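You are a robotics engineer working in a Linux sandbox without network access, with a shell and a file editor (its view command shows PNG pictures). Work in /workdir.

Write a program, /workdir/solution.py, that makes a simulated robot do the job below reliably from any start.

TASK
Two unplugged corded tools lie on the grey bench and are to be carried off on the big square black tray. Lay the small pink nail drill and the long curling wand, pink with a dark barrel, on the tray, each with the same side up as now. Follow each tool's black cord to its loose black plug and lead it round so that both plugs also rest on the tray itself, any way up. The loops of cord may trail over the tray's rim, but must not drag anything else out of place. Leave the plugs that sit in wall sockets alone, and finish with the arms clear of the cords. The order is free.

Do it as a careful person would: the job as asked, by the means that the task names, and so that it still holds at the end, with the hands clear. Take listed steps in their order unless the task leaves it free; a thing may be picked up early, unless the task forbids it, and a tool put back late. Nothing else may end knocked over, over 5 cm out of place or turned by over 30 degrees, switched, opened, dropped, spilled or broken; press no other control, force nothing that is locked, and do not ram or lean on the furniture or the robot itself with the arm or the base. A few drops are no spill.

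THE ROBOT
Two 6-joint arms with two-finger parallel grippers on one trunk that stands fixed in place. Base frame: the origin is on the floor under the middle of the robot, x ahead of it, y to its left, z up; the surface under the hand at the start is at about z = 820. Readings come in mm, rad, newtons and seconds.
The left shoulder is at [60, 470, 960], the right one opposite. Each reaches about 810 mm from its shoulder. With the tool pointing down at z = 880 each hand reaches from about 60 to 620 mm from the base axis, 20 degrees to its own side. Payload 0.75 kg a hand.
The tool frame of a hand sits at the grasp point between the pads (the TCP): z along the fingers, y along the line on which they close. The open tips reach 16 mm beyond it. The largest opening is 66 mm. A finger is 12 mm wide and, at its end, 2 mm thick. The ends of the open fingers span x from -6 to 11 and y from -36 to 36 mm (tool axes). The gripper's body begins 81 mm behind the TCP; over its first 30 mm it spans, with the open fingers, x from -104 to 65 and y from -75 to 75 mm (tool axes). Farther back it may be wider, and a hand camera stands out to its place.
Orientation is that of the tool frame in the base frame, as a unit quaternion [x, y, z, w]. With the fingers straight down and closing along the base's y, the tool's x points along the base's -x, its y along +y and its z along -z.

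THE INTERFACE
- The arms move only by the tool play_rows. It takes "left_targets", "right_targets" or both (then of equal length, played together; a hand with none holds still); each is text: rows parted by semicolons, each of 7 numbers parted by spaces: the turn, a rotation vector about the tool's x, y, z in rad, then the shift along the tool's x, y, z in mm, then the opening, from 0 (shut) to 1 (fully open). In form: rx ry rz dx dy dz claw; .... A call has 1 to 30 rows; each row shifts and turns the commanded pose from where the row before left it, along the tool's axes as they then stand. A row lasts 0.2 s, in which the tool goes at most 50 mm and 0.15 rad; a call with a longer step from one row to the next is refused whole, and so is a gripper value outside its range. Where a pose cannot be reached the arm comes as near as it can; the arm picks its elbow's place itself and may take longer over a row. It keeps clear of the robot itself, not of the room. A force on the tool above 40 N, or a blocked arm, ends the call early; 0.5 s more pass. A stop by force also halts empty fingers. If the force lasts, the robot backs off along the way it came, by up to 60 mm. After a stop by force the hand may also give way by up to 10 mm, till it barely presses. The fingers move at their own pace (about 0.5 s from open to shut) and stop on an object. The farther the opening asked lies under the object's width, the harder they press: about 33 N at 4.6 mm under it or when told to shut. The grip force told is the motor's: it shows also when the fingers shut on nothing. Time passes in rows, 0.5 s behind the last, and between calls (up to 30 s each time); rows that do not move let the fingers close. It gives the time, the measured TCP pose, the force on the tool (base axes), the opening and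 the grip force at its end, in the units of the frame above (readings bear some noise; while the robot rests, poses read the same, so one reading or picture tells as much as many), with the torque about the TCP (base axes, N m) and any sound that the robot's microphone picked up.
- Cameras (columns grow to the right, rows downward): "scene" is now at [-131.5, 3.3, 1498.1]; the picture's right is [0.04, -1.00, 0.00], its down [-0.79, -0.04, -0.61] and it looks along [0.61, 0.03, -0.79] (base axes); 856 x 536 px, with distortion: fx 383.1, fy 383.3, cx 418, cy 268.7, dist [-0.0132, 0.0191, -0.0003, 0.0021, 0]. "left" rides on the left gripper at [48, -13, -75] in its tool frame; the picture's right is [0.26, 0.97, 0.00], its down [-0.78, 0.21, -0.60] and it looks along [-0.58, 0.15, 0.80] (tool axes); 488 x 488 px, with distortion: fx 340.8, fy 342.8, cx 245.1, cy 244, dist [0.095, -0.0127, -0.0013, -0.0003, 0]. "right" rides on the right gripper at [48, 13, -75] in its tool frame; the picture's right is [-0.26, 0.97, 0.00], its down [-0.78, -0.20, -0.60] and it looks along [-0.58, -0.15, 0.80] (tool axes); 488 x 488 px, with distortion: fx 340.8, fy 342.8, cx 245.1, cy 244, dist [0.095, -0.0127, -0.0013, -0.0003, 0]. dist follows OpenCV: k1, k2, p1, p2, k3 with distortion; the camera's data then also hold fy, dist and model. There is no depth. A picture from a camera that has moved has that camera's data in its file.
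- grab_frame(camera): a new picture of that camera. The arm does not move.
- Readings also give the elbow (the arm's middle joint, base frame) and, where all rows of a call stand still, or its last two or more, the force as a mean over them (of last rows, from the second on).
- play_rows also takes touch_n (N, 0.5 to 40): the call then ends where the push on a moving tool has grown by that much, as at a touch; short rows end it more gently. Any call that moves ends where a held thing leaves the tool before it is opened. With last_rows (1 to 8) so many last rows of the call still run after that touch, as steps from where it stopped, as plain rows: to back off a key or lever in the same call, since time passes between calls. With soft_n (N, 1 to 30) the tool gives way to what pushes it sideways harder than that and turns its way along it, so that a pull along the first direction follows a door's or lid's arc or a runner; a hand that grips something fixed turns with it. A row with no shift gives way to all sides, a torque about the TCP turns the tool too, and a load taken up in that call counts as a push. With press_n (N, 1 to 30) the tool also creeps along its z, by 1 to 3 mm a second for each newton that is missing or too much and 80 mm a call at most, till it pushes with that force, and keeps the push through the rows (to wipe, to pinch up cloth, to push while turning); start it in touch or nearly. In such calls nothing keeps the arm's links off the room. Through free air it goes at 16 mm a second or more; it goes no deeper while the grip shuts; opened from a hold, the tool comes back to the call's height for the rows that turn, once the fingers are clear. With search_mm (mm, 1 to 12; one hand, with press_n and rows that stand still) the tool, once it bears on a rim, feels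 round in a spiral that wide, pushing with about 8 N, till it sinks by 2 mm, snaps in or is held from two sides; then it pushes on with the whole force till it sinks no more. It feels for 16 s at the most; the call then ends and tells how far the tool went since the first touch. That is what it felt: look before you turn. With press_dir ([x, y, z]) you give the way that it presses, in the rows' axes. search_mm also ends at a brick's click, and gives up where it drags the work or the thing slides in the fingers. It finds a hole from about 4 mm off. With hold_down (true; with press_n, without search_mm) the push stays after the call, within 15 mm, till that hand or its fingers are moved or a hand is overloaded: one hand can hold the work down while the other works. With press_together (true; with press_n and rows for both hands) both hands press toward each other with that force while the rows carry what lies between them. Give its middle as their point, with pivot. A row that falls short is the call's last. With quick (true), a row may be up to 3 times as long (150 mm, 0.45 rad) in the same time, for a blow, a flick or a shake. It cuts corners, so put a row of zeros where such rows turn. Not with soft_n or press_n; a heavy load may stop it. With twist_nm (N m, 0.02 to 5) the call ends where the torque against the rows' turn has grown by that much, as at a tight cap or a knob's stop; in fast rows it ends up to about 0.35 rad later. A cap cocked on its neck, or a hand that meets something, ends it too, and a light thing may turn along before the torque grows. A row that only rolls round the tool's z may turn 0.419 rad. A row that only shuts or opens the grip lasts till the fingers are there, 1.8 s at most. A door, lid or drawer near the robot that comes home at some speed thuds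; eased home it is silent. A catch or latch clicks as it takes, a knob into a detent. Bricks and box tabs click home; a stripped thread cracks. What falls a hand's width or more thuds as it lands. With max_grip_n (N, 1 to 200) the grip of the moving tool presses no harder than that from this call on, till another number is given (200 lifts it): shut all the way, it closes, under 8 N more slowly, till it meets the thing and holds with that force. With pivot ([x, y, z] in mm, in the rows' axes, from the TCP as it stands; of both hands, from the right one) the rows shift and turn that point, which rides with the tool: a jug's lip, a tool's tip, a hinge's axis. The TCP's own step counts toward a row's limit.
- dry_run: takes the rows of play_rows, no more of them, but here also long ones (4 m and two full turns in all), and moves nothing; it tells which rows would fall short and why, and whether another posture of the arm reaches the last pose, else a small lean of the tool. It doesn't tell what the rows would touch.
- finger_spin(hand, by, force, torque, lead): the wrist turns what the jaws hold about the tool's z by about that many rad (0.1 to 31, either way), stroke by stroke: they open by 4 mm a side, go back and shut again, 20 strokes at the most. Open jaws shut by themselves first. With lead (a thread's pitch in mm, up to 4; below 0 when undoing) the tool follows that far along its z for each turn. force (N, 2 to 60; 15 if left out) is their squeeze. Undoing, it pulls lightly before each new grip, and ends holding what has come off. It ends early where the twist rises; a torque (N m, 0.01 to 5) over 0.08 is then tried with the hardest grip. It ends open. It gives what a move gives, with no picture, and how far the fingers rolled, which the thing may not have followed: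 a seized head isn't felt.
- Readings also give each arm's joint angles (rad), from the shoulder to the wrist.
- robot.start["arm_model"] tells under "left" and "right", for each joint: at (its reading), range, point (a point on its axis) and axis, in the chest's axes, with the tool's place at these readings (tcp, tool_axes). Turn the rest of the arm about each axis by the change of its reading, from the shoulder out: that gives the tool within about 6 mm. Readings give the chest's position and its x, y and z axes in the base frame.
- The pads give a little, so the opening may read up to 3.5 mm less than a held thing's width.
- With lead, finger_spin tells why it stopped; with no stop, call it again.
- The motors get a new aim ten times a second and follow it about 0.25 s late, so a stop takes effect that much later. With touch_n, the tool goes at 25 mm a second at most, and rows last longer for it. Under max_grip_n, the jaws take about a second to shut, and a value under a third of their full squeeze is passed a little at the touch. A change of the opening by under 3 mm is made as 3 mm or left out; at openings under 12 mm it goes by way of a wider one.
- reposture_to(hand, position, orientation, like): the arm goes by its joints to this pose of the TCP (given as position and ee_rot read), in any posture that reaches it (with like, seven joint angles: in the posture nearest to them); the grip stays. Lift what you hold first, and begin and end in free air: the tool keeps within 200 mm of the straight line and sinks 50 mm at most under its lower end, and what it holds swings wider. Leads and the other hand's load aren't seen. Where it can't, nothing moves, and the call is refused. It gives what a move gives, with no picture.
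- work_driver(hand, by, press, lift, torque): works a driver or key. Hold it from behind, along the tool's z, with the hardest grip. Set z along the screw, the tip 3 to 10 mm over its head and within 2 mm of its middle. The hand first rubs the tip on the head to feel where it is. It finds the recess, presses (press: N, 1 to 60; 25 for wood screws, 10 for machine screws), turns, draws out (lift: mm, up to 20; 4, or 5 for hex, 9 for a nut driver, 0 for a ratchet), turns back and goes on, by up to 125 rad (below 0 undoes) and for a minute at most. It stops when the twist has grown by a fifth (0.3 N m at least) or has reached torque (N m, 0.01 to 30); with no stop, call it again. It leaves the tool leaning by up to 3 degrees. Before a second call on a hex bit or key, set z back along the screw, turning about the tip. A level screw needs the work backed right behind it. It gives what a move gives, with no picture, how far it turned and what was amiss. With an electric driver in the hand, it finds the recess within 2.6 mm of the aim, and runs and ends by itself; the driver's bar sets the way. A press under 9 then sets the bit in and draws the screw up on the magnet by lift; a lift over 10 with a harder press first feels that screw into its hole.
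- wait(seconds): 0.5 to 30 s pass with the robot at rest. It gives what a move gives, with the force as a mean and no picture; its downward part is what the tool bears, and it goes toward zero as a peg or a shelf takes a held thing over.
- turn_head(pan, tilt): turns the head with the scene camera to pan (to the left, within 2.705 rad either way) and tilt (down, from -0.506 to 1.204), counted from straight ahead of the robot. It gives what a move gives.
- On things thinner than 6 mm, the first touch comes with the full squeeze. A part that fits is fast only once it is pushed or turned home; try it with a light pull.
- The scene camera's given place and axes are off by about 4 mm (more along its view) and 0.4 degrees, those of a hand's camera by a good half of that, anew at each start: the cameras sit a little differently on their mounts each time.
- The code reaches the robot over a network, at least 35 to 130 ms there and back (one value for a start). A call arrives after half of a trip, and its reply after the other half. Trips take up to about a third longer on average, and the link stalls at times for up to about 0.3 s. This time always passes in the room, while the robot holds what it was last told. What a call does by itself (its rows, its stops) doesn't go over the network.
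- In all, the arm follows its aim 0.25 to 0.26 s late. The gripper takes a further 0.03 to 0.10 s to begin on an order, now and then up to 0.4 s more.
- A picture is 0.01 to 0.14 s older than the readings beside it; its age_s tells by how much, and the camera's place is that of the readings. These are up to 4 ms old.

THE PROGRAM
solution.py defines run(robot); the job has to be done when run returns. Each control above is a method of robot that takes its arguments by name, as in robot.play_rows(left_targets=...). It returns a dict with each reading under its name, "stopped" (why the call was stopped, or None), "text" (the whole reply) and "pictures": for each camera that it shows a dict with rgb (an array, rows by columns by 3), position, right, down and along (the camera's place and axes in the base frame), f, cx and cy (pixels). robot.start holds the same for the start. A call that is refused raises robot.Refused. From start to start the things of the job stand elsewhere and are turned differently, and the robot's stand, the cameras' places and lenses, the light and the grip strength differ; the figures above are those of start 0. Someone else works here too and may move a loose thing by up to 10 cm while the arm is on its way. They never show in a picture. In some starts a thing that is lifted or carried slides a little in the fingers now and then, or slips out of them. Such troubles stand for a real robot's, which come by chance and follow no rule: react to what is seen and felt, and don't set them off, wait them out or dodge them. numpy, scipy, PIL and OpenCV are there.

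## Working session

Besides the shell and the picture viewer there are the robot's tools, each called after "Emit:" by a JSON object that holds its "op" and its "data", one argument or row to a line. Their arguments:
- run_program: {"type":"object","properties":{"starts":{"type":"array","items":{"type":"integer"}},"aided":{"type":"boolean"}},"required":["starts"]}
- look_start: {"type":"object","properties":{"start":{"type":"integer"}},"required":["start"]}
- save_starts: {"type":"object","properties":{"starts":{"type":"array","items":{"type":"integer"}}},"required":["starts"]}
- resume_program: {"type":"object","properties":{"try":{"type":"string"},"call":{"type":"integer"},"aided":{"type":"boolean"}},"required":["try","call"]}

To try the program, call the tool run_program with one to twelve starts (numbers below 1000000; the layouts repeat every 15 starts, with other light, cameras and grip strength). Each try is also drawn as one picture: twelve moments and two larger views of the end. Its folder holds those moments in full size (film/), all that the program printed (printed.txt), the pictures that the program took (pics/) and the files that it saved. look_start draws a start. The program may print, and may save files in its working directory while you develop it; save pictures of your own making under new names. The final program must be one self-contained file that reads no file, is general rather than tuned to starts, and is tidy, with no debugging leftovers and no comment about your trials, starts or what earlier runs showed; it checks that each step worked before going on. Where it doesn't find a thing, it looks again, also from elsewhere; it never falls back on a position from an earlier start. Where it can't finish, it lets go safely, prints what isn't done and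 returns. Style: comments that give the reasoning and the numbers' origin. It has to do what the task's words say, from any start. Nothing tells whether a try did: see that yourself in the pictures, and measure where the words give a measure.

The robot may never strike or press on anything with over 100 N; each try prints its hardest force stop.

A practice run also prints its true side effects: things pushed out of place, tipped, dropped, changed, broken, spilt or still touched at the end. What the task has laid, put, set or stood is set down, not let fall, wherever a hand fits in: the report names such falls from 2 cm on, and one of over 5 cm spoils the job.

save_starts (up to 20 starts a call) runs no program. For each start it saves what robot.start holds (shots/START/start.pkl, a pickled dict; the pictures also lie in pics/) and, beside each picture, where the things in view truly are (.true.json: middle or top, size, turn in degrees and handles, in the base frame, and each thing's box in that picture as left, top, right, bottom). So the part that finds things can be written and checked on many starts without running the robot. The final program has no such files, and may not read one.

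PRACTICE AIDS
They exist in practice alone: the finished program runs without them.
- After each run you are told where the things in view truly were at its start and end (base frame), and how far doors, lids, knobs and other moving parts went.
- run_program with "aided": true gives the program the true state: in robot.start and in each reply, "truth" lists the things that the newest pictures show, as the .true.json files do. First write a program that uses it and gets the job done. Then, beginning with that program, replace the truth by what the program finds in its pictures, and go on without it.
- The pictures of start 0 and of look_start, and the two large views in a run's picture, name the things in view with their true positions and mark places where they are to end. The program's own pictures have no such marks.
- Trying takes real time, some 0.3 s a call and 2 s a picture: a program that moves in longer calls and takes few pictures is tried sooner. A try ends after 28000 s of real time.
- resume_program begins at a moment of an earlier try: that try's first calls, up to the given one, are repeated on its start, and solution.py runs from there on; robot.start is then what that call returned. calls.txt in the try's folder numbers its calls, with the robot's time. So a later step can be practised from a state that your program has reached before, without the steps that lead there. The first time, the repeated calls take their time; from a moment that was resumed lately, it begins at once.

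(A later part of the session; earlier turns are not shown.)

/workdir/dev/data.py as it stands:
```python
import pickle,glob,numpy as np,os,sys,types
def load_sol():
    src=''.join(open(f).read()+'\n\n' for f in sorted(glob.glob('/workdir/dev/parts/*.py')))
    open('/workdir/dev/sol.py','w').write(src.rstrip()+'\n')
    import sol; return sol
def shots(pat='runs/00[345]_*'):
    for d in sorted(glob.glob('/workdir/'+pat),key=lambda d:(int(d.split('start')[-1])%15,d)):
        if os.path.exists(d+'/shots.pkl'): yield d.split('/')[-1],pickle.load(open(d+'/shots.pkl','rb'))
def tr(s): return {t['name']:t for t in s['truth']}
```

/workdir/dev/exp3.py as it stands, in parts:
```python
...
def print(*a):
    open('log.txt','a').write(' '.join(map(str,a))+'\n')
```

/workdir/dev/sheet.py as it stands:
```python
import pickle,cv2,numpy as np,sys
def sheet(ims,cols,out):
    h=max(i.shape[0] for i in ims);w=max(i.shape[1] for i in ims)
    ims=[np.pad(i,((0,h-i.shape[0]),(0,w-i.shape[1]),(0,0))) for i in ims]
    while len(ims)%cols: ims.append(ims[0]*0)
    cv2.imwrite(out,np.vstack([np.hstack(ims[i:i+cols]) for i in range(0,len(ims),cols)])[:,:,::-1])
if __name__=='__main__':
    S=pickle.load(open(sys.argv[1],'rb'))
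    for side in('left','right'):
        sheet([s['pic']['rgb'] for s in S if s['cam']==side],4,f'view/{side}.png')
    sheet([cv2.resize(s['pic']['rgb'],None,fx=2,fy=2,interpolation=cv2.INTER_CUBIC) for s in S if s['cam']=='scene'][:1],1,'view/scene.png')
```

View /workdir/view/a.png

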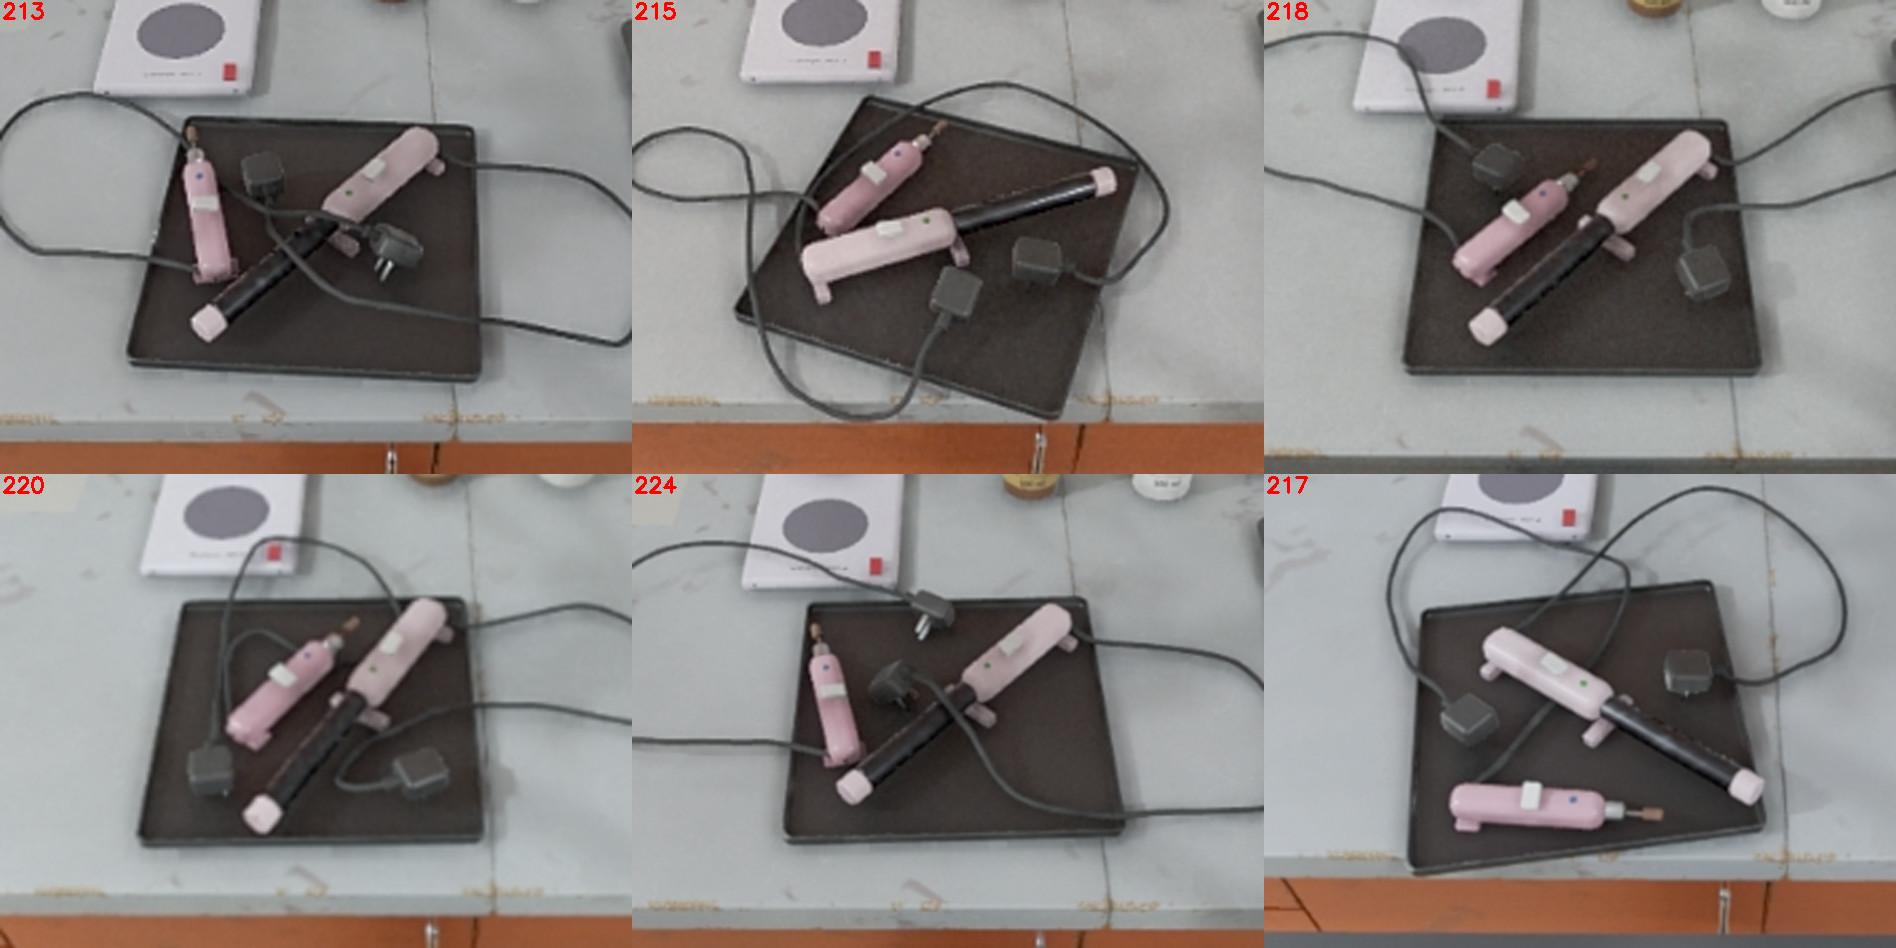

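```bash
cd /workdir/dev && grep -B3 -A3 'stopped' ../runs/036_start224/log.txt | sed 's/  */ /g; s/ q \[[^]]*\]//' | cut -c1-260; echo; grep -l 'left the\|has left\|leaves' ../runs/*/log.txt; grep -E 'doubts|PLAN|UNTHREAD|CARRY|INSPECT|STOP|NO GRASP' ../runs/036_start218/log.txt | sed 's/  */ /g; s/doubts//' | cut -c1-120
```

```text
close 8 curling wand [12.4 -2.2 -4. ] 0.00 0.00 match 0.60
 right 119.70 [ 553. -283. 842.] [-4.6 0.3 2.2] F [-15.5, -6.0, 4.0] w 65.50 
 right 121.30 [ 553. -283. 842.] [-3.2 1.2 1.7] F [-14.0, -5.4, 3.7] w 34.40 
 right 123.60 [490. 35. 896.] [ 48.6 -288.4 -0.8] F [0.9, -0.4, 0.7] w 0.00 stopped in row 6 (right hand): the held thing left the tool; the commanded pose is now the measured one
STOP
 right 124.70 [ 539. -254. 895.] [ 0.1 -0.1 0.1] F [1.5, 0.3, 0.8] w 0.00 
 right 126.70 [ 494. -257. 1018.] [ 0.1 -1.9 -13.9] F [-0.2, -1.1, -9.8] w 0.00 
--
close 26 nail drill [ 7.4 3. -2.5] 0.00 0.00 match 0.75
 left 329.60 [441. 120. 844.] [-2.5 -2.6 -1.1] F [-1.5, 0.6, 5.3] w 65.90 
 left 331.00 [441. 120. 844.] [-1.1 -2.5 -1.5] F [-3.5, 3.4, 4.2] w 27.40 
 left 333.30 [435. 119. 891.] [-1.2 -7. 14.3] F [-4.3, 4.8, -1.1] w 0.00 stopped in row 7 (left hand): the held thing left the tool; the commanded pose is now the measured one
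STOP
 left 334.30 [433. 112. 905.] [0. 0.1 0. ] F [-3.8, 5.0, -2.1] w 0.00 
 left 336.30 [ 402. 101. 1034.] [ 2.8 2.2 -15.7] F [0.2, 0.0, -8.4] w 0.00 

../runs/005_start10/log.txt
../runs/005_start13/log.txt
../runs/007_start2/log.txt
../runs/007_start7/log.txt
../runs/008_start2/log.txt
../runs/008_start6/log.txt
../runs/009_start16/log.txt
../runs/009_start23/log.txt
../runs/009_start28/log.txt
../runs/016_start126/log.txt
../runs/022_start169/log.txt
../runs/027_start182/log.txt
../runs/027_start188/log.txt
../runs/028_start198/log.txt
../runs/028_start199/log.txt
../runs/028_start205/log.txt
../runs/034_start12/log.txt
../runs/036_start218/log.txt
../runs/036_start224/log.txt
 [0, 0] [('pi', 483, 496, -93), ('pu', 511, 497, -90), ('te', 483, 607, -93), ('ye', 513, 607, -85)]
PLAN curling wand 12.14 
 [0, 0] [('pi', 483, 496, -93), ('pu', 511, 497, -90), ('te', 483, 607, -93), ('ye', 513, 607, -86)]
PLAN curling wand 2.64 
STOP
 [0, 0] [('pi', 483, 496, -93), ('pu', 511, 497, -90), ('te', 483, 607, -94), ('ye', 513, 607, -86)]
PLAN curling wand 2.41 
 [0, 0] [('pi', 482, 495, -93), ('pu', 511, 497, -90), ('te', 483, 607, -93), ('ye', 513, 607, -86)]
PLAN nail drill 10.90 
STOP
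 [0, 0] [('pi', 483, 495, -93), ('pu', 511, 497, -90), ('te', 483, 607, -93), ('ye', 513, 608, -86)]
PLAN nail drill 10.75 
 [0, 0] [('pi', 481, 491, -93), ('pu', 511, 496, -90), ('te', 464, 592, -95), ('ye', 490, 594, -94)]
PLAN nail drill 5.56 
 [0, 0] [('pi', 481, 491, -92), ('pu', 511, 497, -90), ('te', 464, 588, -94), ('ye', 491, 593, -93)]
PLAN nail drill 8.02 
 [0, 0] [('pi', 398, 78, 135), ('te', 464, 587, -94), ('ye', 491, 593, -93)]
PLAN nail drill 7.68 
NO GRASP
 [0, 0] [('pi', 398, 79, 136), ('te', 463, 587, -95), ('ye', 491, 593, -92)]
PLAN nail drill 7.63 
NO GRASP
 [0, 0] [('pi', 399, 78, 136), ('pu', 517, 497, -98), ('te', 463, 587, -96), ('ye', 485, 594, -96)]
PLAN nail drill 7.12 
NO GRASP
 [0, 0] [('pi', 401, 79, 140), ('pu', 525, 501, -91), ('te', 463, 587, -96), ('ye', 485, 593, -96)]
PLAN nail drill 7.60 
NO GRASP
 [0, 0] [('pi', 399, 78, 135), ('pu', 525, 501, -91), ('te', 463, 587, -96), ('ye', 485, 594, -96)]
PLAN nail drill 7.02 
NO GRASP
 [0, 0] [('pi', 478, 491, -113), ('pu', 525, 501, -92), ('te', 463, 588, -96), ('ye', 485, 594, -96)]
PLAN nail drill 10.21 
 [0, 0] [('pi', 478, 491, -113), ('pu', 525, 501, -92), ('te', 463, 587, -96), ('ye', 485, 593, -96)]
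PLAN nail drill 1.39 
 [0, 0] [('pi', 478, 491, -113), ('pu', 525, 501, -92), ('te', 463, 587, -96), ('ye', 485, 594, -96)]
INSPECT pink 0.00
 [0, 0] [('pi', 479, 491, -113), ('pu', 525, 501, -92), ('te', 463, 587, -96), ('ye', 485, 593, -96)]
INSPECT purple 0.00
 [0, 0] [('pi', 479, 491, -113), ('pu', 525, 501, -92), ('te', 463, 587, -96), ('ye', 485, 593, -97)]
INSPECT teal 0.00
 [0, 0] [('pi', 479, 491, -113), ('pu', 525, 501, -91), ('te', 463, 587, -96), ('ye', 485, 593, -96)]
INSPECT yellow 0.00
 [0, 0] [('pi', 478, 491, -113), ('pu', 525, 501, -92), ('te', 463, 587, -96), ('ye', 485, 594, -96)]
```

```bash
cd /workdir/dev && cat rv.py | head -40; grep -E 'SURVEY|^close|roll nail' ../runs/036_start218/log.txt | sed 's/  */ /g' | sed -n 20,52p
```

```text
# review of runs: one strip of surveys a run, with the planned path and the predicted cord
from data import *
import cv2,draw
from sheet import sheet
m=load_sol();SH={s.name:s for s in(m.WAND,m.DRILL,m.PLUG)}
P=lambda f:m.Pose(f[:3],*f[3:])
def panel(s,txt,f):
    v=m.View(s['pic'],np.zeros((1,3)),np.ones(3,'f4'));im=draw.top(m,v)
    for n,col in(('nail drill',(255,0,0)),('curling wand',(0,200,0))):
        draw.dots(m,v,im,s['lines'][n],col,1+(f<.8))
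        for Q in m.parts_of(m.PLUG,P(s['plugs'][n])): draw.hull(m,v,im,Q,col)
    if 'move' in s:
        draw.dots(m,v,im,s['path']*(1,1,0)+(0,0,828),(255,255,0),2);draw.line(m,v,im,s['future'],(0,120,255),1)
        mv=s['move'];txt+=' %s%s%d'%('TP'[int(mv[0])],'RL'[int(mv[1]>0)],max(mv[-6:-3]))
    return draw.crop(im,txt,f)
if __name__=='__main__':
    cols=int(sys.argv[1]);ims=[]
    for pat in sys.argv[2:]:
        for d,S in shots('runs/'+pat):
            row=[panel(s,'%s #%d'%(d[9:],i),1900/cols/640) for i,s in enumerate(S) if s['tag']=='survey'][:int(os.environ.get('MAX',99))]
            ims+=row+[row[0]*0]*(-len(row)%cols)
    sheet(ims,cols,'../view/a.png')
close 18 nail drill [ 0.3 2.3 -1. ] 0.00 0.00 match 0.90
roll nail drill 0.00 0.28
SURVEY 20 ('curl', 1, 1, 416) ('nail', 1, 0, 288)
close 21 plug [ 0.2 -1.3 -1.2] 0.06 -0.12 match 0.94
close 22 plug [1. 1.3 0. ] 0.00 -0.06 match 0.93
roll nail drill 45.00 0.16
SURVEY 24 ('curl', 1, 1, 416) ('nail', 1, 1, 292)
close 25 nail drill [-7.7 -1.1 -1.5] 0.02 0.00 match 0.92
close 26 nail drill [ 1.1 2.9 -2.5] 0.00 0.00 match 0.82
roll nail drill 55.00 -0.00
SURVEY 28 ('curl', 1, 1, 416) ('nail', 0, 1, 456)
close 29 nail drill [ 6.8 23.6 -6.5] 0.17 0.00 match 0.46
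roll nail drill 55.00 -0.00
SURVEY 30 ('curl', 1, 1, 416) ('nail', 0, 1, 456)
close 31 nail drill [ 1.9 16. -8. ] 0.19 0.00 match 0.39
close 32 nail drill [ 1.9 19.2 -10.5] 0.20 0.00 match 0.41
roll nail drill -55.00 0.06
SURVEY 33 ('curl', 1, 1, 416) ('nail', 0, 1, 456)
close 34 nail drill [-1.2 10.2 -9.5] 0.21 0.00 match 0.39
close 35 nail drill [ -0.9 12.7 -10. ] 0.23 0.00 match 0.40
roll nail drill -75.00 0.10
SURVEY 36 ('curl', 1, 1, 416) ('nail', 0, 1, 460)
close 37 nail drill [-3.2 6. -9. ] 0.23 0.00 match 0.39
close 38 nail drill [ -3. 8.4 -11. ] 0.25 0.00 match 0.41
roll nail drill 65.00 -0.00
SURVEY 39 ('curl', 1, 1, 416) ('nail', 0, 1, 452)
close 40 nail drill [ 5.5 19.4 -9. ] 0.21 0.00 match 0.38
close 41 nail drill [ 4.9 21.9 -9.5] 0.21 0.00 match 0.39
roll nail drill 25.00 0.08
SURVEY 42 ('curl', 1, 1, 416) ('nail', 1, 0, 356)
close 43 plug [-15.7 6.1 6.2] -0.23 0.12 match 0.83
close 44 plug [ 1.1 -1.8 7.5] 0.00 0.00 match 0.69
roll nail drill 30.00 0.32
```

```bash
cd /workdir/dev && cat > t46.py <<'E'
from data import *
import cv2
from sheet import sheet
d,S=next(shots('runs/'+sys.argv[1]));ims=[]
for i in map(int,sys.argv[2].split(',')):
    s=S[i];im=s['pic']['rgb']
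    im=cv2.resize(im[150:400,140:520],(608,400),interpolation=cv2.INTER_CUBIC) if s['cam']=='scene' else cv2.resize(im,(400,400))
    cv2.putText(im,str(i),(2,18),0,.7,(255,0,0),2);ims.append(im)
    if 'tools' in s: print(i,s['tools']['nail drill'].round(2))
sheet(ims,3,'../view/a.png')
E
python t46.py 036_start218 20,24,28,42,31,25
```

```text
20 [4.3470e+02 1.0649e+02 8.3800e+02 2.0000e-02 0.0000e+00 0.0000e+00]
24 [4.3463e+02 1.0635e+02 8.3800e+02 2.0000e-02 0.0000e+00 0.0000e+00]
28 [473.46 476.37 834.     1.39   0.     0.  ]
42 [ 4.0277e+02  7.1380e+01  8.3800e+02 -6.6000e-01  0.0000e+00  0.0000e+00]
```

View /workdir/view/a.png

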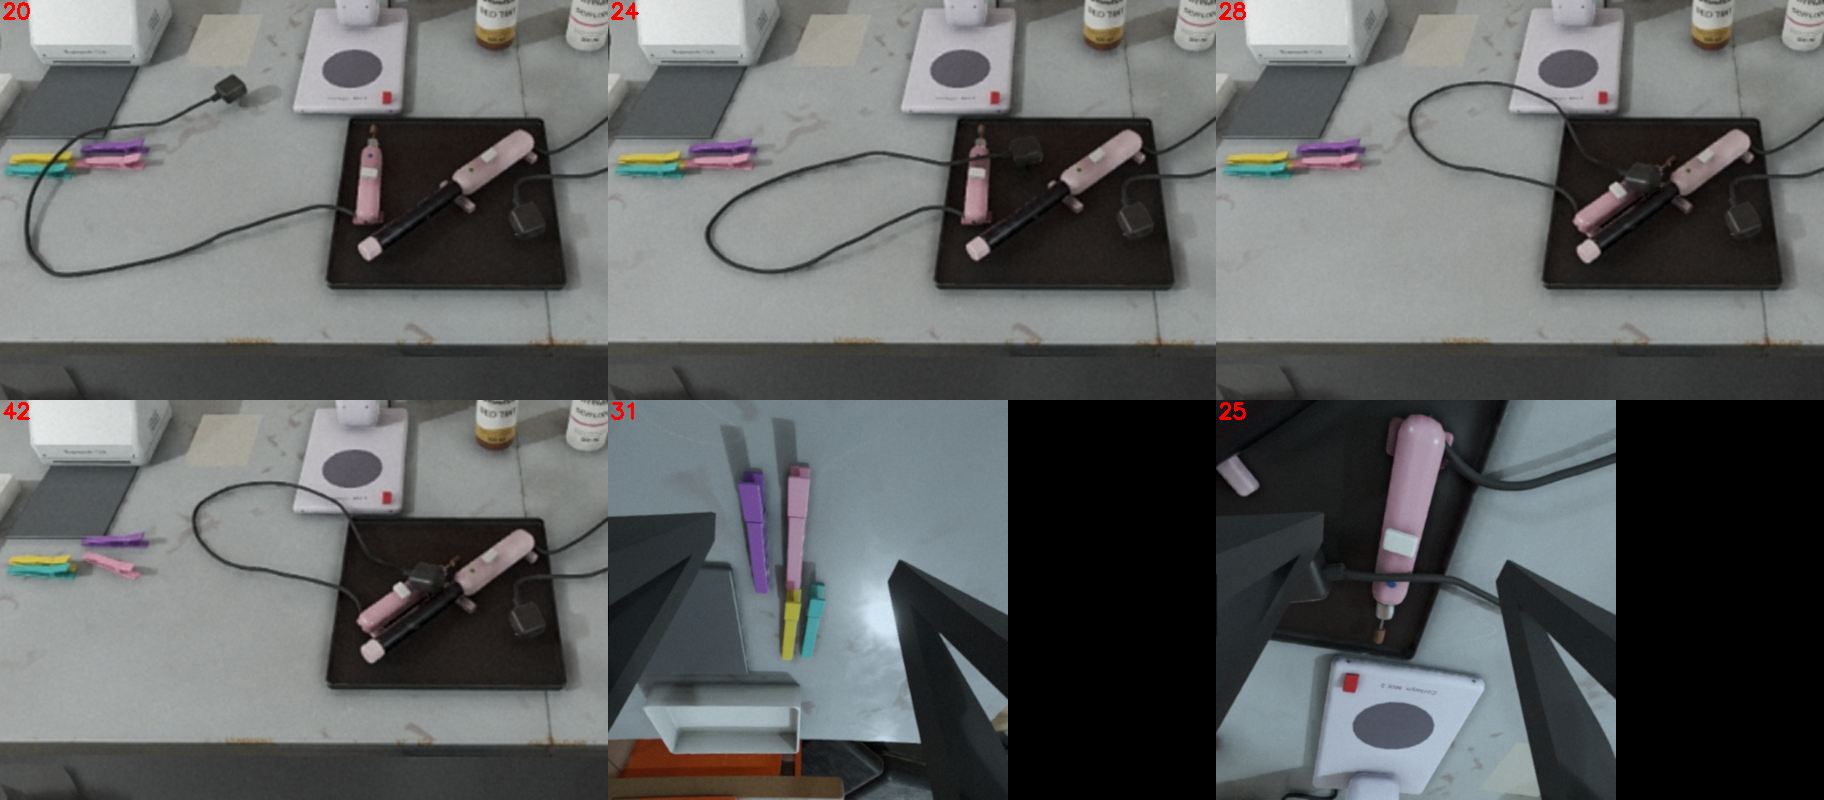

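```bash
cd /workdir/dev && sed -n 110,440p parts/75_plan.py
```

```text
            history.first_rest = now.rest
        now.rest = np.float32(turn(MEMORY * turn_between(now.rest, history.first_rest)) @ now.rest)
        for _ in range(3):
            now.settle(self.bench.ground, pull=np.float32(30))
        now.stuck = now.nodes()[..., :2]

    def random_moves(self, end, count, corners):
        """Moves onto the tray, with the thing pointing toward one of these corners; or, for
        STAGING, to some other place on the bench."""
        rng, moves = self.rng, np.zeros((count, 17))
        shape, m = self.shapes[end], moves.T

        def sometimes(share, values):
            return values * (rng.random(values.shape[-1]) < share)

        m[END], m[SIDE], m[FLIP] = end, rng.choice([-1, 1], count), rng.choice(2, count)
        m[LONG_WAY], m[GOAL_YAW] = rng.random(count) < 0.12, rng.uniform(-np.pi, np.pi, count)
        m[PITCH] = rng.normal(0, 0.3 - 0.1 * end, count)
        for column in (ROLL, GOAL_ROLL):
            m[column] = sometimes(0.3, rng.uniform(-0.26, 0.26, count))
        m[[LIFT, VIA_Z]] = CLEARANCE + sometimes(0.4 + 0.4 * end, rng.uniform(0, 160 + 140 * end, (2, count)))
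        m[[VIA_X, VIA_Y, VIA_YAW]] = sometimes(0.6, rng.normal(0, (80, 80, 0.4), (count, 3)).T)
        goals = self.tray.place(rng.uniform(-110, 110, (count, 3)))
        if corners is STAGING:
            goals = (self.now.places[0, end] * 2 + self.tray.position) / 3 + rng.normal(0, 120, (count, 3))
        else:
            diagonals = self.tray.yaw + (rng.choice(corners, count) + 0.5) * np.pi / 2
            m[GOAL_YAW] = diagonals + m[GOAL_YAW] / 4
            if shape is WAND:   # it only fits along a diagonal; its middle is 80 mm up its axis
                m[GOAL_YAW] = rng.normal(diagonals, 0.08)
                goals = (self.tray.position - along(m[GOAL_YAW]) * rng.normal(80, 10, (count, 1))
                         + rng.normal(0, 7, (count, 3)))
        moves[:, [GOAL_X, GOAL_Y]] = goals[:, :2]
        # Some go high above a point of the cord first, which lifts it off what it lies round.
        over = rng.random(count) < 0.15 + 0.15 * end
        via = self.now.nodes()[0, rng.integers(LINKS, size=count)] - (self.now.places[0, end] + goals) / 2
        via += np.c_[rng.normal(0, 60, (count, 2)), rng.uniform(120 + 60 * end, 300 + 300 * end, count)]
        moves[np.ix_(over, [VIA_X, VIA_Y, VIA_Z])] = via[over]
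        m[DESCENT] = CLEARANCE + sometimes(0.5, rng.random(count) * (m[VIA_Z] - CLEARANCE))
        return moves

    def goal_cost(self, futures, end, moves):
        """Is there room for the thing, and for the fingers beside it, where it is to go?"""
        shape, goals, yaws = self.shapes[end], moves[:, [GOAL_X, GOAL_Y, END]] * (1, 1, 0), moves[:, GOAL_YAW]
        discs = discs_at(shape, goals, yaws)
        margin = tray_margin(self.tray, shape, discs)
        cost = np.where(margin > 0, 5 * ramp(margin, 18 + 14 * end, 0) ** 2, np.inf)
        free = ((self.bench.room[cell_of(discs)] - discs[..., 2]).min(-1) > 12)
        cost[free] = 0.0
        cost += (0.8 + 2.5 * self.history.detours) * (free | self.done[end])
        fingers = [shape.grasp * (1, 0, 0) + (0, side * (shape.size[1] / 2 + 6), 9) for side in (-1, 1)]
        bulk = np.hstack([discs, fingers @ turn_z(yaws).swapaxes(1, 2) + goals[:, None]])
        partner = discs_at(self.shapes[1 - end], futures.places[:, 1 - end], futures.yaws[:, 1 - end])
        room = np.minimum(gaps(bulk, partner), gaps(bulk, self.bench.others)).min(1)
        if self.wand is not None:
            room = np.minimum(room, gaps(bulk, discs_at(WAND, self.wand.position, self.wand.yaw)).min(1) - 6)
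        on_cord = ramp(gaps(discs, self.bench.other_cord).min(1), 12, -4)
        return cost + np.where(room > -4, 5 * ramp(room, 20, -4) ** 2, np.inf) + 2.5 * on_cord

    def dodges(self, move):
        """Shifts of a tool's goal to either side, as far as room and reach allow, should its
        plug be dragged under it. The first is away from where that lies now."""
        shifts, moves = self.rng.uniform(-45, 45, (1000, 3)) * (1, 1, 0), np.tile(move, (1000, 1))
        now = self.now.take(np.zeros(1000, int))
        moves[:, [GOAL_X, GOAL_Y]] += shifts[:, :2]
        cost = 2 * self.goal_cost(now, 0, moves) + self.hand_cost(now, 0, moves, 2)
        across = along(move[GOAL_YAW] + np.pi / 2)
        toward_plug = across * np.sign((self.now.places[0, 1, :2] - move[[GOAL_X, GOAL_Y]]) @ across[:2])
        return [shifts[np.argmin(cost + shifts @ way)] for way in (toward_plug, -toward_plug)]

    def hand_cost(self, futures, end, moves, count):
        """Can the arm make the move, with a sound grasp and without touching anything?"""
        shape, yaws = self.shapes[end], futures.yaws[:, end]
        positions, axes = hand_paths(self.bench, shape, futures.places[:, end], yaws, moves, count=count)
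        turned = axes @ axes[:, :1].swapaxes(-1, -2)
        lean, roll = np.arccos(-axes[:, [0, -1], 2, 2].clip(-1, 1)), np.abs(axes[:, [0, -1], 2, 1])
        askew = length((turned[:, -1] @ along(yaws)[..., None])[..., 0] - along(moves[:, GOAL_YAW]))
        cost = strain(moves[:, SIDE, None], positions, axes) + (0.8 * lean ** 2 + 8 * ramp(lean, 0.7, 1.0)).sum(1)
        # Leaning to reach far, the hand turns its load. A tool has to land nearly level, or it
        # tips over, and heading as planned; a plug may land any way up.
        limits = {DRILL: (0.26, 0.1), WAND: (0.2, 0.04), PLUG: (0.6, 0.6)}[shape]
        cost += ((roll / limits[0]) ** 2).sum(1) * 0.7 + (askew / limits[1]) ** 2
        if count == 2:
            return cost
        hovers = positions[:, [0, -1]] + axes[:, [0, -1]] @ HOVER
        hands = (np.hstack([positions, hovers])[:, :, None]
                 + HAND_POINTS @ np.hstack([axes, axes[:, [0, -1]]]).swapaxes(-1, -2))
        underside = (shape.discs * (1, 1, 0) - shape.rest * UP - shape.grasp) @ turn_z(yaws).swapaxes(1, 2)
        load = positions[:, :, None] + underside[:, None] @ turned.swapaxes(-1, -2)
        aloft = positions[..., 2] > positions[:, [0, -1], 2].max(1, keepdims=True) + CLEARANCE - 8
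        cost += self.bench.bumping(hands, 10) + self.bench.bumping(load + ~aloft[..., None, None] * 1e3 * UP, 18)
        # Should it slip, it had better fall onto the bare bench.
        cost += 3 * ramp(positions[..., 0] - self.front_edge, 70, 0).mean(1)
        cost += 30 * self.bench.drag[cell_of(positions)].mean(1)
        return cost

    def advance(self, futures, end, moves):
        """Play these moves on the model, in place, and add what they cost."""
        shape, bench, f = self.shapes[end], self.bench, futures
        f.cost = f.cost + 1 + self.goal_cost(f, end, moves) + self.hand_cost(f, end, moves, 14)
        last_end = f.moves[0, -1, END] if f.moves.size else self.history.last_end
        f.moves = np.hstack([f.moves, moves[:, None]])
        steps = 56 if moves[0, LED_ROUND] else 28 + 8 * end
        positions, axes = hand_paths(bench, shape, f.places[:, end], f.yaws[:, end], moves, count=steps)
        f.cost += ((0.002 if end else 0.008) * (positions[..., 2].max(1) - positions[:, 0, 2] - CLEARANCE)
                   + 0.0005 * length(np.diff(positions, axis=1)).sum(1))      # low and short is safest
        turned = axes @ axes[:, :1].swapaxes(-1, -2)
        point, frame = (f.nodes()[:, -1], f.frames[:, -1]) if end else (f.root, f.root_axes)
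        points = np.float32(positions + (turned @ (point - positions[:, 0])[:, None, :, None])[..., 0])
        frames = np.float32(turned @ frame[:, None])
        tool = discs_at(self.shapes[0], f.places[:, 0], f.yaws[:, 0])
        before, plug_before = f.feelers(), f.nodes()[:, -1]
        hanging = before[..., 0].min(1) < self.front_edge - 20
        if not end:     # only the plug can be lifted high enough to take a loop off the scale
            f.cost += 8 * bench.lasso(before)
        # The model's cord passes through itself and its tool. In truth, what was moved last
        # lies on top, and is hoisted by what lies under it.
        trapped, hoist = crossings(before)[0] & (end != last_end), 0.0
        if end != last_end:
            f.cost += (8 if last_end == 0 else 4) * ramp(gaps(as_discs(before[:, 4:]), tool).min(1), 0, -8)
        for k in range(1, steps):
            if not end:
                f.root, f.root_axes = points[:, k], frames[:, k]
            f.settle(bench.ground, (points[:, k], frames[:, k]) if end else None)
            after = f.feelers()
            f.cost += bench.rubbing(before, after)
            f.cost += bench.nearing(before, after)
            if end:     # the cord must not sweep its own tool along
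                low = ramp(after[:, 4::2, 2] - BENCH_Z, 45, 25) * (gaps(as_discs(after[:, 4::2]), tool[:, ::2]) < 8)
                f.cost += 0.02 * (low * length(after - before)[:, 4::2]).max(1)
            f.cost += 0.1 * ramp(after[..., 0].min(1), BASE_EDGE, BASE_EDGE - 100) * (k > 16)
            f.cost += 0.2 * ramp(length(f.moments()[:, 1:]).max(1), 9e4, 2e5) + ramp(f.tension[:, 8], 900, 3000)
            f.cost += 2 * ramp(f.shove, 400, 2400)      # 1 N is some 1400 mm of cord
            if trapped.any():
                crossed, higher = crossings(after)
                trapped &= crossed
                hoist = np.maximum(hoist, trapped * (higher if end else -higher))
            before = after
        f.cost += 8 * ramp(hoist, 10, 50)
        f.cost += self.release_cost(f, end)
        for _ in range(3):
            f.settle(bench.ground)
        f.cost += bench.rubbing(before, f.feelers())
        if not end:
            f.places[:, 0, :2], f.yaws[:, 0] = moves[:, [GOAL_X, GOAL_Y]], moves[:, GOAL_YAW]
            # Near the bench's edge, a plug that is dragged may fall. The model has no loops
            # that hang over that edge; they pull on the plug far sooner.
            dragged = ramp(length(f.nodes()[:, -1] - plug_before), 10, 100)
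            plug, tool = discs_at(PLUG, f.nodes()[:, -1], f.yaws[:, 1]), discs_at(shape, f.places[:, 0], f.yaws[:, 0])
            f.cost += 6 * dragged ** 0.5 * ramp(gaps(plug, tool).min(1), 60, 0)     # or slide under its tool
            if shape is DRILL:      # it has no stand, so a cord under it tilts it
                f.cost += 2.5 * ramp(gaps(as_discs(f.feelers()[:, 4:]), tool).min(1), 15, -5)
            f.cost += dragged + 8 * ramp(plug_before[:, 0] - self.front_edge, 200, 40) * np.maximum(dragged, hanging)
        f.places[:, 1, :2] += (f.nodes()[:, -1] - plug_before)[:, :2]
        f.yaws[:, 1] = heading(f.frames[:, -1, :, 0])
        f.cost += self.resting_cost(f)
        return f

    def release_cost(self, futures, end):
        """Will the strained cord roll or turn its tool, or fling its plug, once that is let go?
        The limits are the model's figures at which the real cords begin to."""
        moments = futures.moments()
        roll, _, yaw = np.abs(moments[:, :1] @ futures.root_axes)[:, 0].T / (2 if self.shapes[0] is WAND else 1)
        cost = 3 * ramp(roll, 8e3, 3e4) ** 2
        cost += 2 * ramp(yaw, 2e4, 1e5) ** 2
        # A cord that has to climb over a neighbour within its first 140 mm levers its tool up.
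        climbs = ramp(gaps(as_discs(futures.feelers()[:, :4]), self.bench.others), 15, -10)
        cost += (climbs * (4, 3.5, 2.5, 1)).max(1)
        cost += 2 * ramp(length(moments[:, -1]), 2e4, 1e5) * end
        cost += (futures.energy() / 5e4) ** 2
        return cost

    def resting_cost(self, futures):
        """What is amiss with the way in which cord and plug lie after a move."""
        feelers, plug = futures.feelers(), futures.places[:, 1]
        tool = discs_at(self.shapes[0], futures.places[:, 0], futures.yaws[:, 0])
        cord = as_discs(feelers)
        return (4.0 * self.bench.lasso(feelers)
                + 1.0 * ramp(gaps(cord[:, 4:], tool).min(1), 10, -5)
                + 1.5 * ramp(length((feelers[:, :-6] - plug[:, None])[..., :2]).min(1), 50, 25)
                + (2.0 if self.goes_first else 0.7) * ramp(gaps(cord, self.bench.others).min(1), 25, 0)
                + 0.5 * ramp(gaps(cord, self.bench.other_cord).min(1), 25, 5)
                + 4.0 * ramp(plug[:, 0] - min(self.front_edge + 30, self.now.places[0, 1, 0] - 5), 0, -25))

    def final_cost(self, futures):
        """What is amiss if this is how the pair is left."""
        nodes = np.hstack([futures.places[:, :1], futures.nodes()])
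        nearest = nodes[:, 1:, 0].min(1) - BASE_EDGE
        cost = 4 * ramp(nearest, 75, 0) ** 2 + 3 * ramp(nearest, 0, -100)
        cost += 3 * ramp(nodes[..., 2].max(1) - BENCH_Z, 80, 250)   # a high arch may yet fall over
        inside = ramp(outside(self.tray, TRAY_SIZE, nodes), 10, -20)
        cost += 0.05 * inside.sum(1)
        if self.goes_first:     # the wand parts the tray: its own plug goes right, the drill left
            origin, yaw = ((self.wand.position[None], np.array([self.wand.yaw])) if self.wand is not None
                           else (futures.places[:, 0], futures.yaws[:, 0]))
            left = along(yaw + np.pi / 2) * np.sign(np.cos(yaw))[:, None]
            offset = ((nodes - origin[:, None]) * left[:, None]).sum(-1)
            trespass = inside * (ramp(offset, 10, 50) if self.shapes[0] is WAND else ramp(offset, 50, 10))
            cost += 0.5 * trespass.sum(1) + 2.5 * trespass[:, [0, -1]].sum(1)
        return cost

    def missing(self, futures):
        """For each future and each end of the cord, how surely it is not yet on the tray."""
        off = np.stack([ramp(tray_margin(self.tray, shape, discs_at(shape, futures.places[:, end],
                                                                    futures.yaws[:, end])), 6, -12)
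                        for end, shape in enumerate(self.shapes)], 1)
        moved = (futures.moves[..., END, None] == (0, 1)).any(1)
        unchanged = length(futures.places - self.now.places) < 8
        return np.where(moved, off, np.where(self.done, off * ~unchanged, 1.0))

    def total(self, futures):
        return futures.cost + self.final_cost(futures) + 8 * self.missing(futures).sum(1)

    def promise(self, futures):
        """Like total(), for plans that are still to be continued."""
        return futures.cost + 0.3 * self.final_cost(futures) + 2 * self.missing(futures).sum(1)

    def branch(self, parents, end, corners, count):
        """So many futures one move on, sifted by the cheap tests first; or None."""
        moves = self.random_moves(end, 120 * count, corners)
        moves[:, LED_ROUND] = end and parents is self.now and self.bench.lasso(parents.feelers())[0] > 0.3
        index = self.rng.integers(len(parents.cost), size=len(moves))
        cost = 0.6 * self.rng.gumbel(size=len(moves))       # keeps the choice varied
        tests = ((self.goal_cost, 30), (lambda *a: self.hand_cost(*a, 2), 4), (lambda *a: self.hand_cost(*a, 14), 1))
        for test, keep in tests:
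            for part in np.array_split(np.arange(len(moves)), len(moves) // 2000 + 1):     # saves memory
                poses = SimpleNamespace(places=parents.places[index[part]], yaws=parents.yaws[index[part]])
                cost[part] += test(poses, end, moves[part])
            best = np.argsort(cost)[:min(keep * count, (cost < 20).sum())]
            cost, moves, index = cost[best], moves[best], index[best]
            if not len(best):
                return None
        return self.advance(parents.take(index), end, moves)

    def replay(self, plans):
        """Play whole plans, all with the same order of ends, each on a slightly different cord."""
        futures = self.now.take(np.zeros(len(plans), int))
        futures.stiffness *= np.float32(self.rng.lognormal(0, 0.3, len(plans)))
        futures.friction *= np.float32(self.rng.lognormal(0, 0.3, futures.friction.shape))
        futures.rest = np.float32(turn(self.rng.normal(0, 0.04, (len(plans), LINKS, 3))) @ futures.rest)
        for moves in plans.swapaxes(0, 1):
            self.advance(futures, int(moves[0, END]), moves)
        return futures

    def judge(self, plans, measure, repeats):
        """The least cost, as a mean over so many cords, and the eight best plans in order."""
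        costs = np.nan_to_num(measure(self.replay(np.repeat(plans, repeats, 0))), nan=HOPELESS)
        costs = np.minimum(costs, HOPELESS).reshape(-1, repeats).mean(1)
        return costs.min(), plans[np.argsort(costs)[:8]]

    def breed(self, plans, measure):
        """Mix and vary good plans once, and judge the outcome."""
        rng, ends = self.rng, plans[0, :, END].astype(int)
        varied, mates = plans[rng.integers(len(plans), size=(2, 64))]
        alike = ((varied == mates)[..., :PITCH].all(-1)
                 & (np.abs(varied - mates)[..., GOAL_YAW] < 0.7) & (rng.random(varied.shape[:2]) < 0.5))
        varied[alike] = (varied[alike] + mates[alike]) / 2
        varied += (rng.normal(size=varied.shape) * MUTATION[ends] * rng.lognormal(0, 0.5, (64, len(ends), 1))
                   * (rng.random(varied.shape) < 0.35))
        varied[..., LIFT:DESCENT + 1] = np.maximum(varied[..., LIFT:DESCENT + 1], CLEARANCE)
        plans = np.vstack([plans, self.judge(varied, measure, 1)[1]])
        return self.judge(plans, measure, 3)

    def step_off(self):
        """The best single move of the tool to some place that is off the other cord."""
        def measure(futures):
            tool = discs_at(self.shapes[0], futures.places[:, 0], futures.yaws[:, 0])
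            return self.promise(futures) + 12 * ramp(gaps(tool, self.bench.other_cord).min(1), 25, 0)

        options = [(HOPELESS, [()])]
        for futures in filter(None, (self.branch(self.now, 0, corners, 150) for corners in (ANY_CORNER, STAGING))):
            options.append(self.breed(futures.moves[np.argsort(measure(futures))[:8]], measure))
        return min(options, key=lambda option: option[0])[1][0]

    def explore(self, effort):
        """A beam search. For each promising order of ends: (cost, the best plans)."""
        found, level, bound = [], [self.now], HOPELESS
        for _ in range(3):
            children = []
            for parents in level:
                order = parents.moves[0, :, END].tolist()
                lacking = self.missing(parents).min(0) > 0.9
                # Each way of laying the tool gets a beam of its own, or the easiest would crowd out the rest.
                kinds = [(0, [corner]) for corner in ANY_CORNER] if lacking[0] else [(0, ANY_CORNER)]
                for end, corners in kinds + [(1, ANY_CORNER), (0, STAGING), (1, STAGING)]:
                    staging = corners is STAGING
                    left = lacking[1 - end] + int(staging)
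                    if (len(order) + 1 + left > 3 or parents.cost.min() + 1.8 * (1 + left) > bound
                            or staging and (end in order or not lacking[end])):
                        continue
                    wide = lacking[end] and corners in (ANY_CORNER, STAGING)
                    futures = self.branch(parents, end, corners, effort * (110 if wide else 50))
                    if futures is None:
                        continue
                    measure = self.promise if left else self.total
                    ranking = futures.moves[np.argsort(measure(futures))]
                    cost, plans = self.judge(ranking[:12], measure, 2)
                    if not left:
                        found.append((cost, plans))
                        bound = min(bound, cost)
                    elif not order:     # a first move that is hard to get right is worth refining
                        better = plans
                        for _ in range(4 * (effort - 1)):
                            better = self.breed(better, measure)[1]
                        plans = np.vstack([plans, better])
                    if staging:         # only the next move shows which place is a good one
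                        plans = np.vstack([plans, ranking[:min(80, (measure(futures) < cost + 2).sum())]])
                    children.append(self.replay(plans))
            level = sorted(children, key=lambda f: ((self.missing(f).min(0) > 0.9).sum(), f.cost.min()))
        return found

    def search(self):
        """(cost, moves) of the best plan found; no moves if the pair is best left as it is.
        The riskier the best plan so far, the longer the search goes on."""
        def ranked(entries):
            return sorted(entries, key=lambda entry: entry[0])

        best = (self.total(self.now)[0] if self.done.all() else HOPELESS, [()])
        kept = [(0.0, self.history.plan[None])] if len(self.history.plan) else []
        for effort in (1, 2, 3):
            herds = kept + ranked(self.explore(effort))[:3]
            for size in np.repeat((4, 3, 2, 1, 1), (effort + 2) // 2):
                herds = ranked(self.breed(plans, self.total) for _, plans in herds[:size])
                herds = [herd for herd in herds if herd[0] < 1.3 * herds[0][0]]
            kept = ranked(self.judge(plans, self.total, 10) for _, plans in herds)[:1]
            best = ranked([best] + kept)[0]
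            note("  attempt", [(round(float(c), 1), p[0, :, END].astype(int).tolist()) for c, p in kept])  #DEV
            if best[0] < 2.5 * (~self.done).sum() + 2 * effort:
                break
        return best[0], best[1][0]
```

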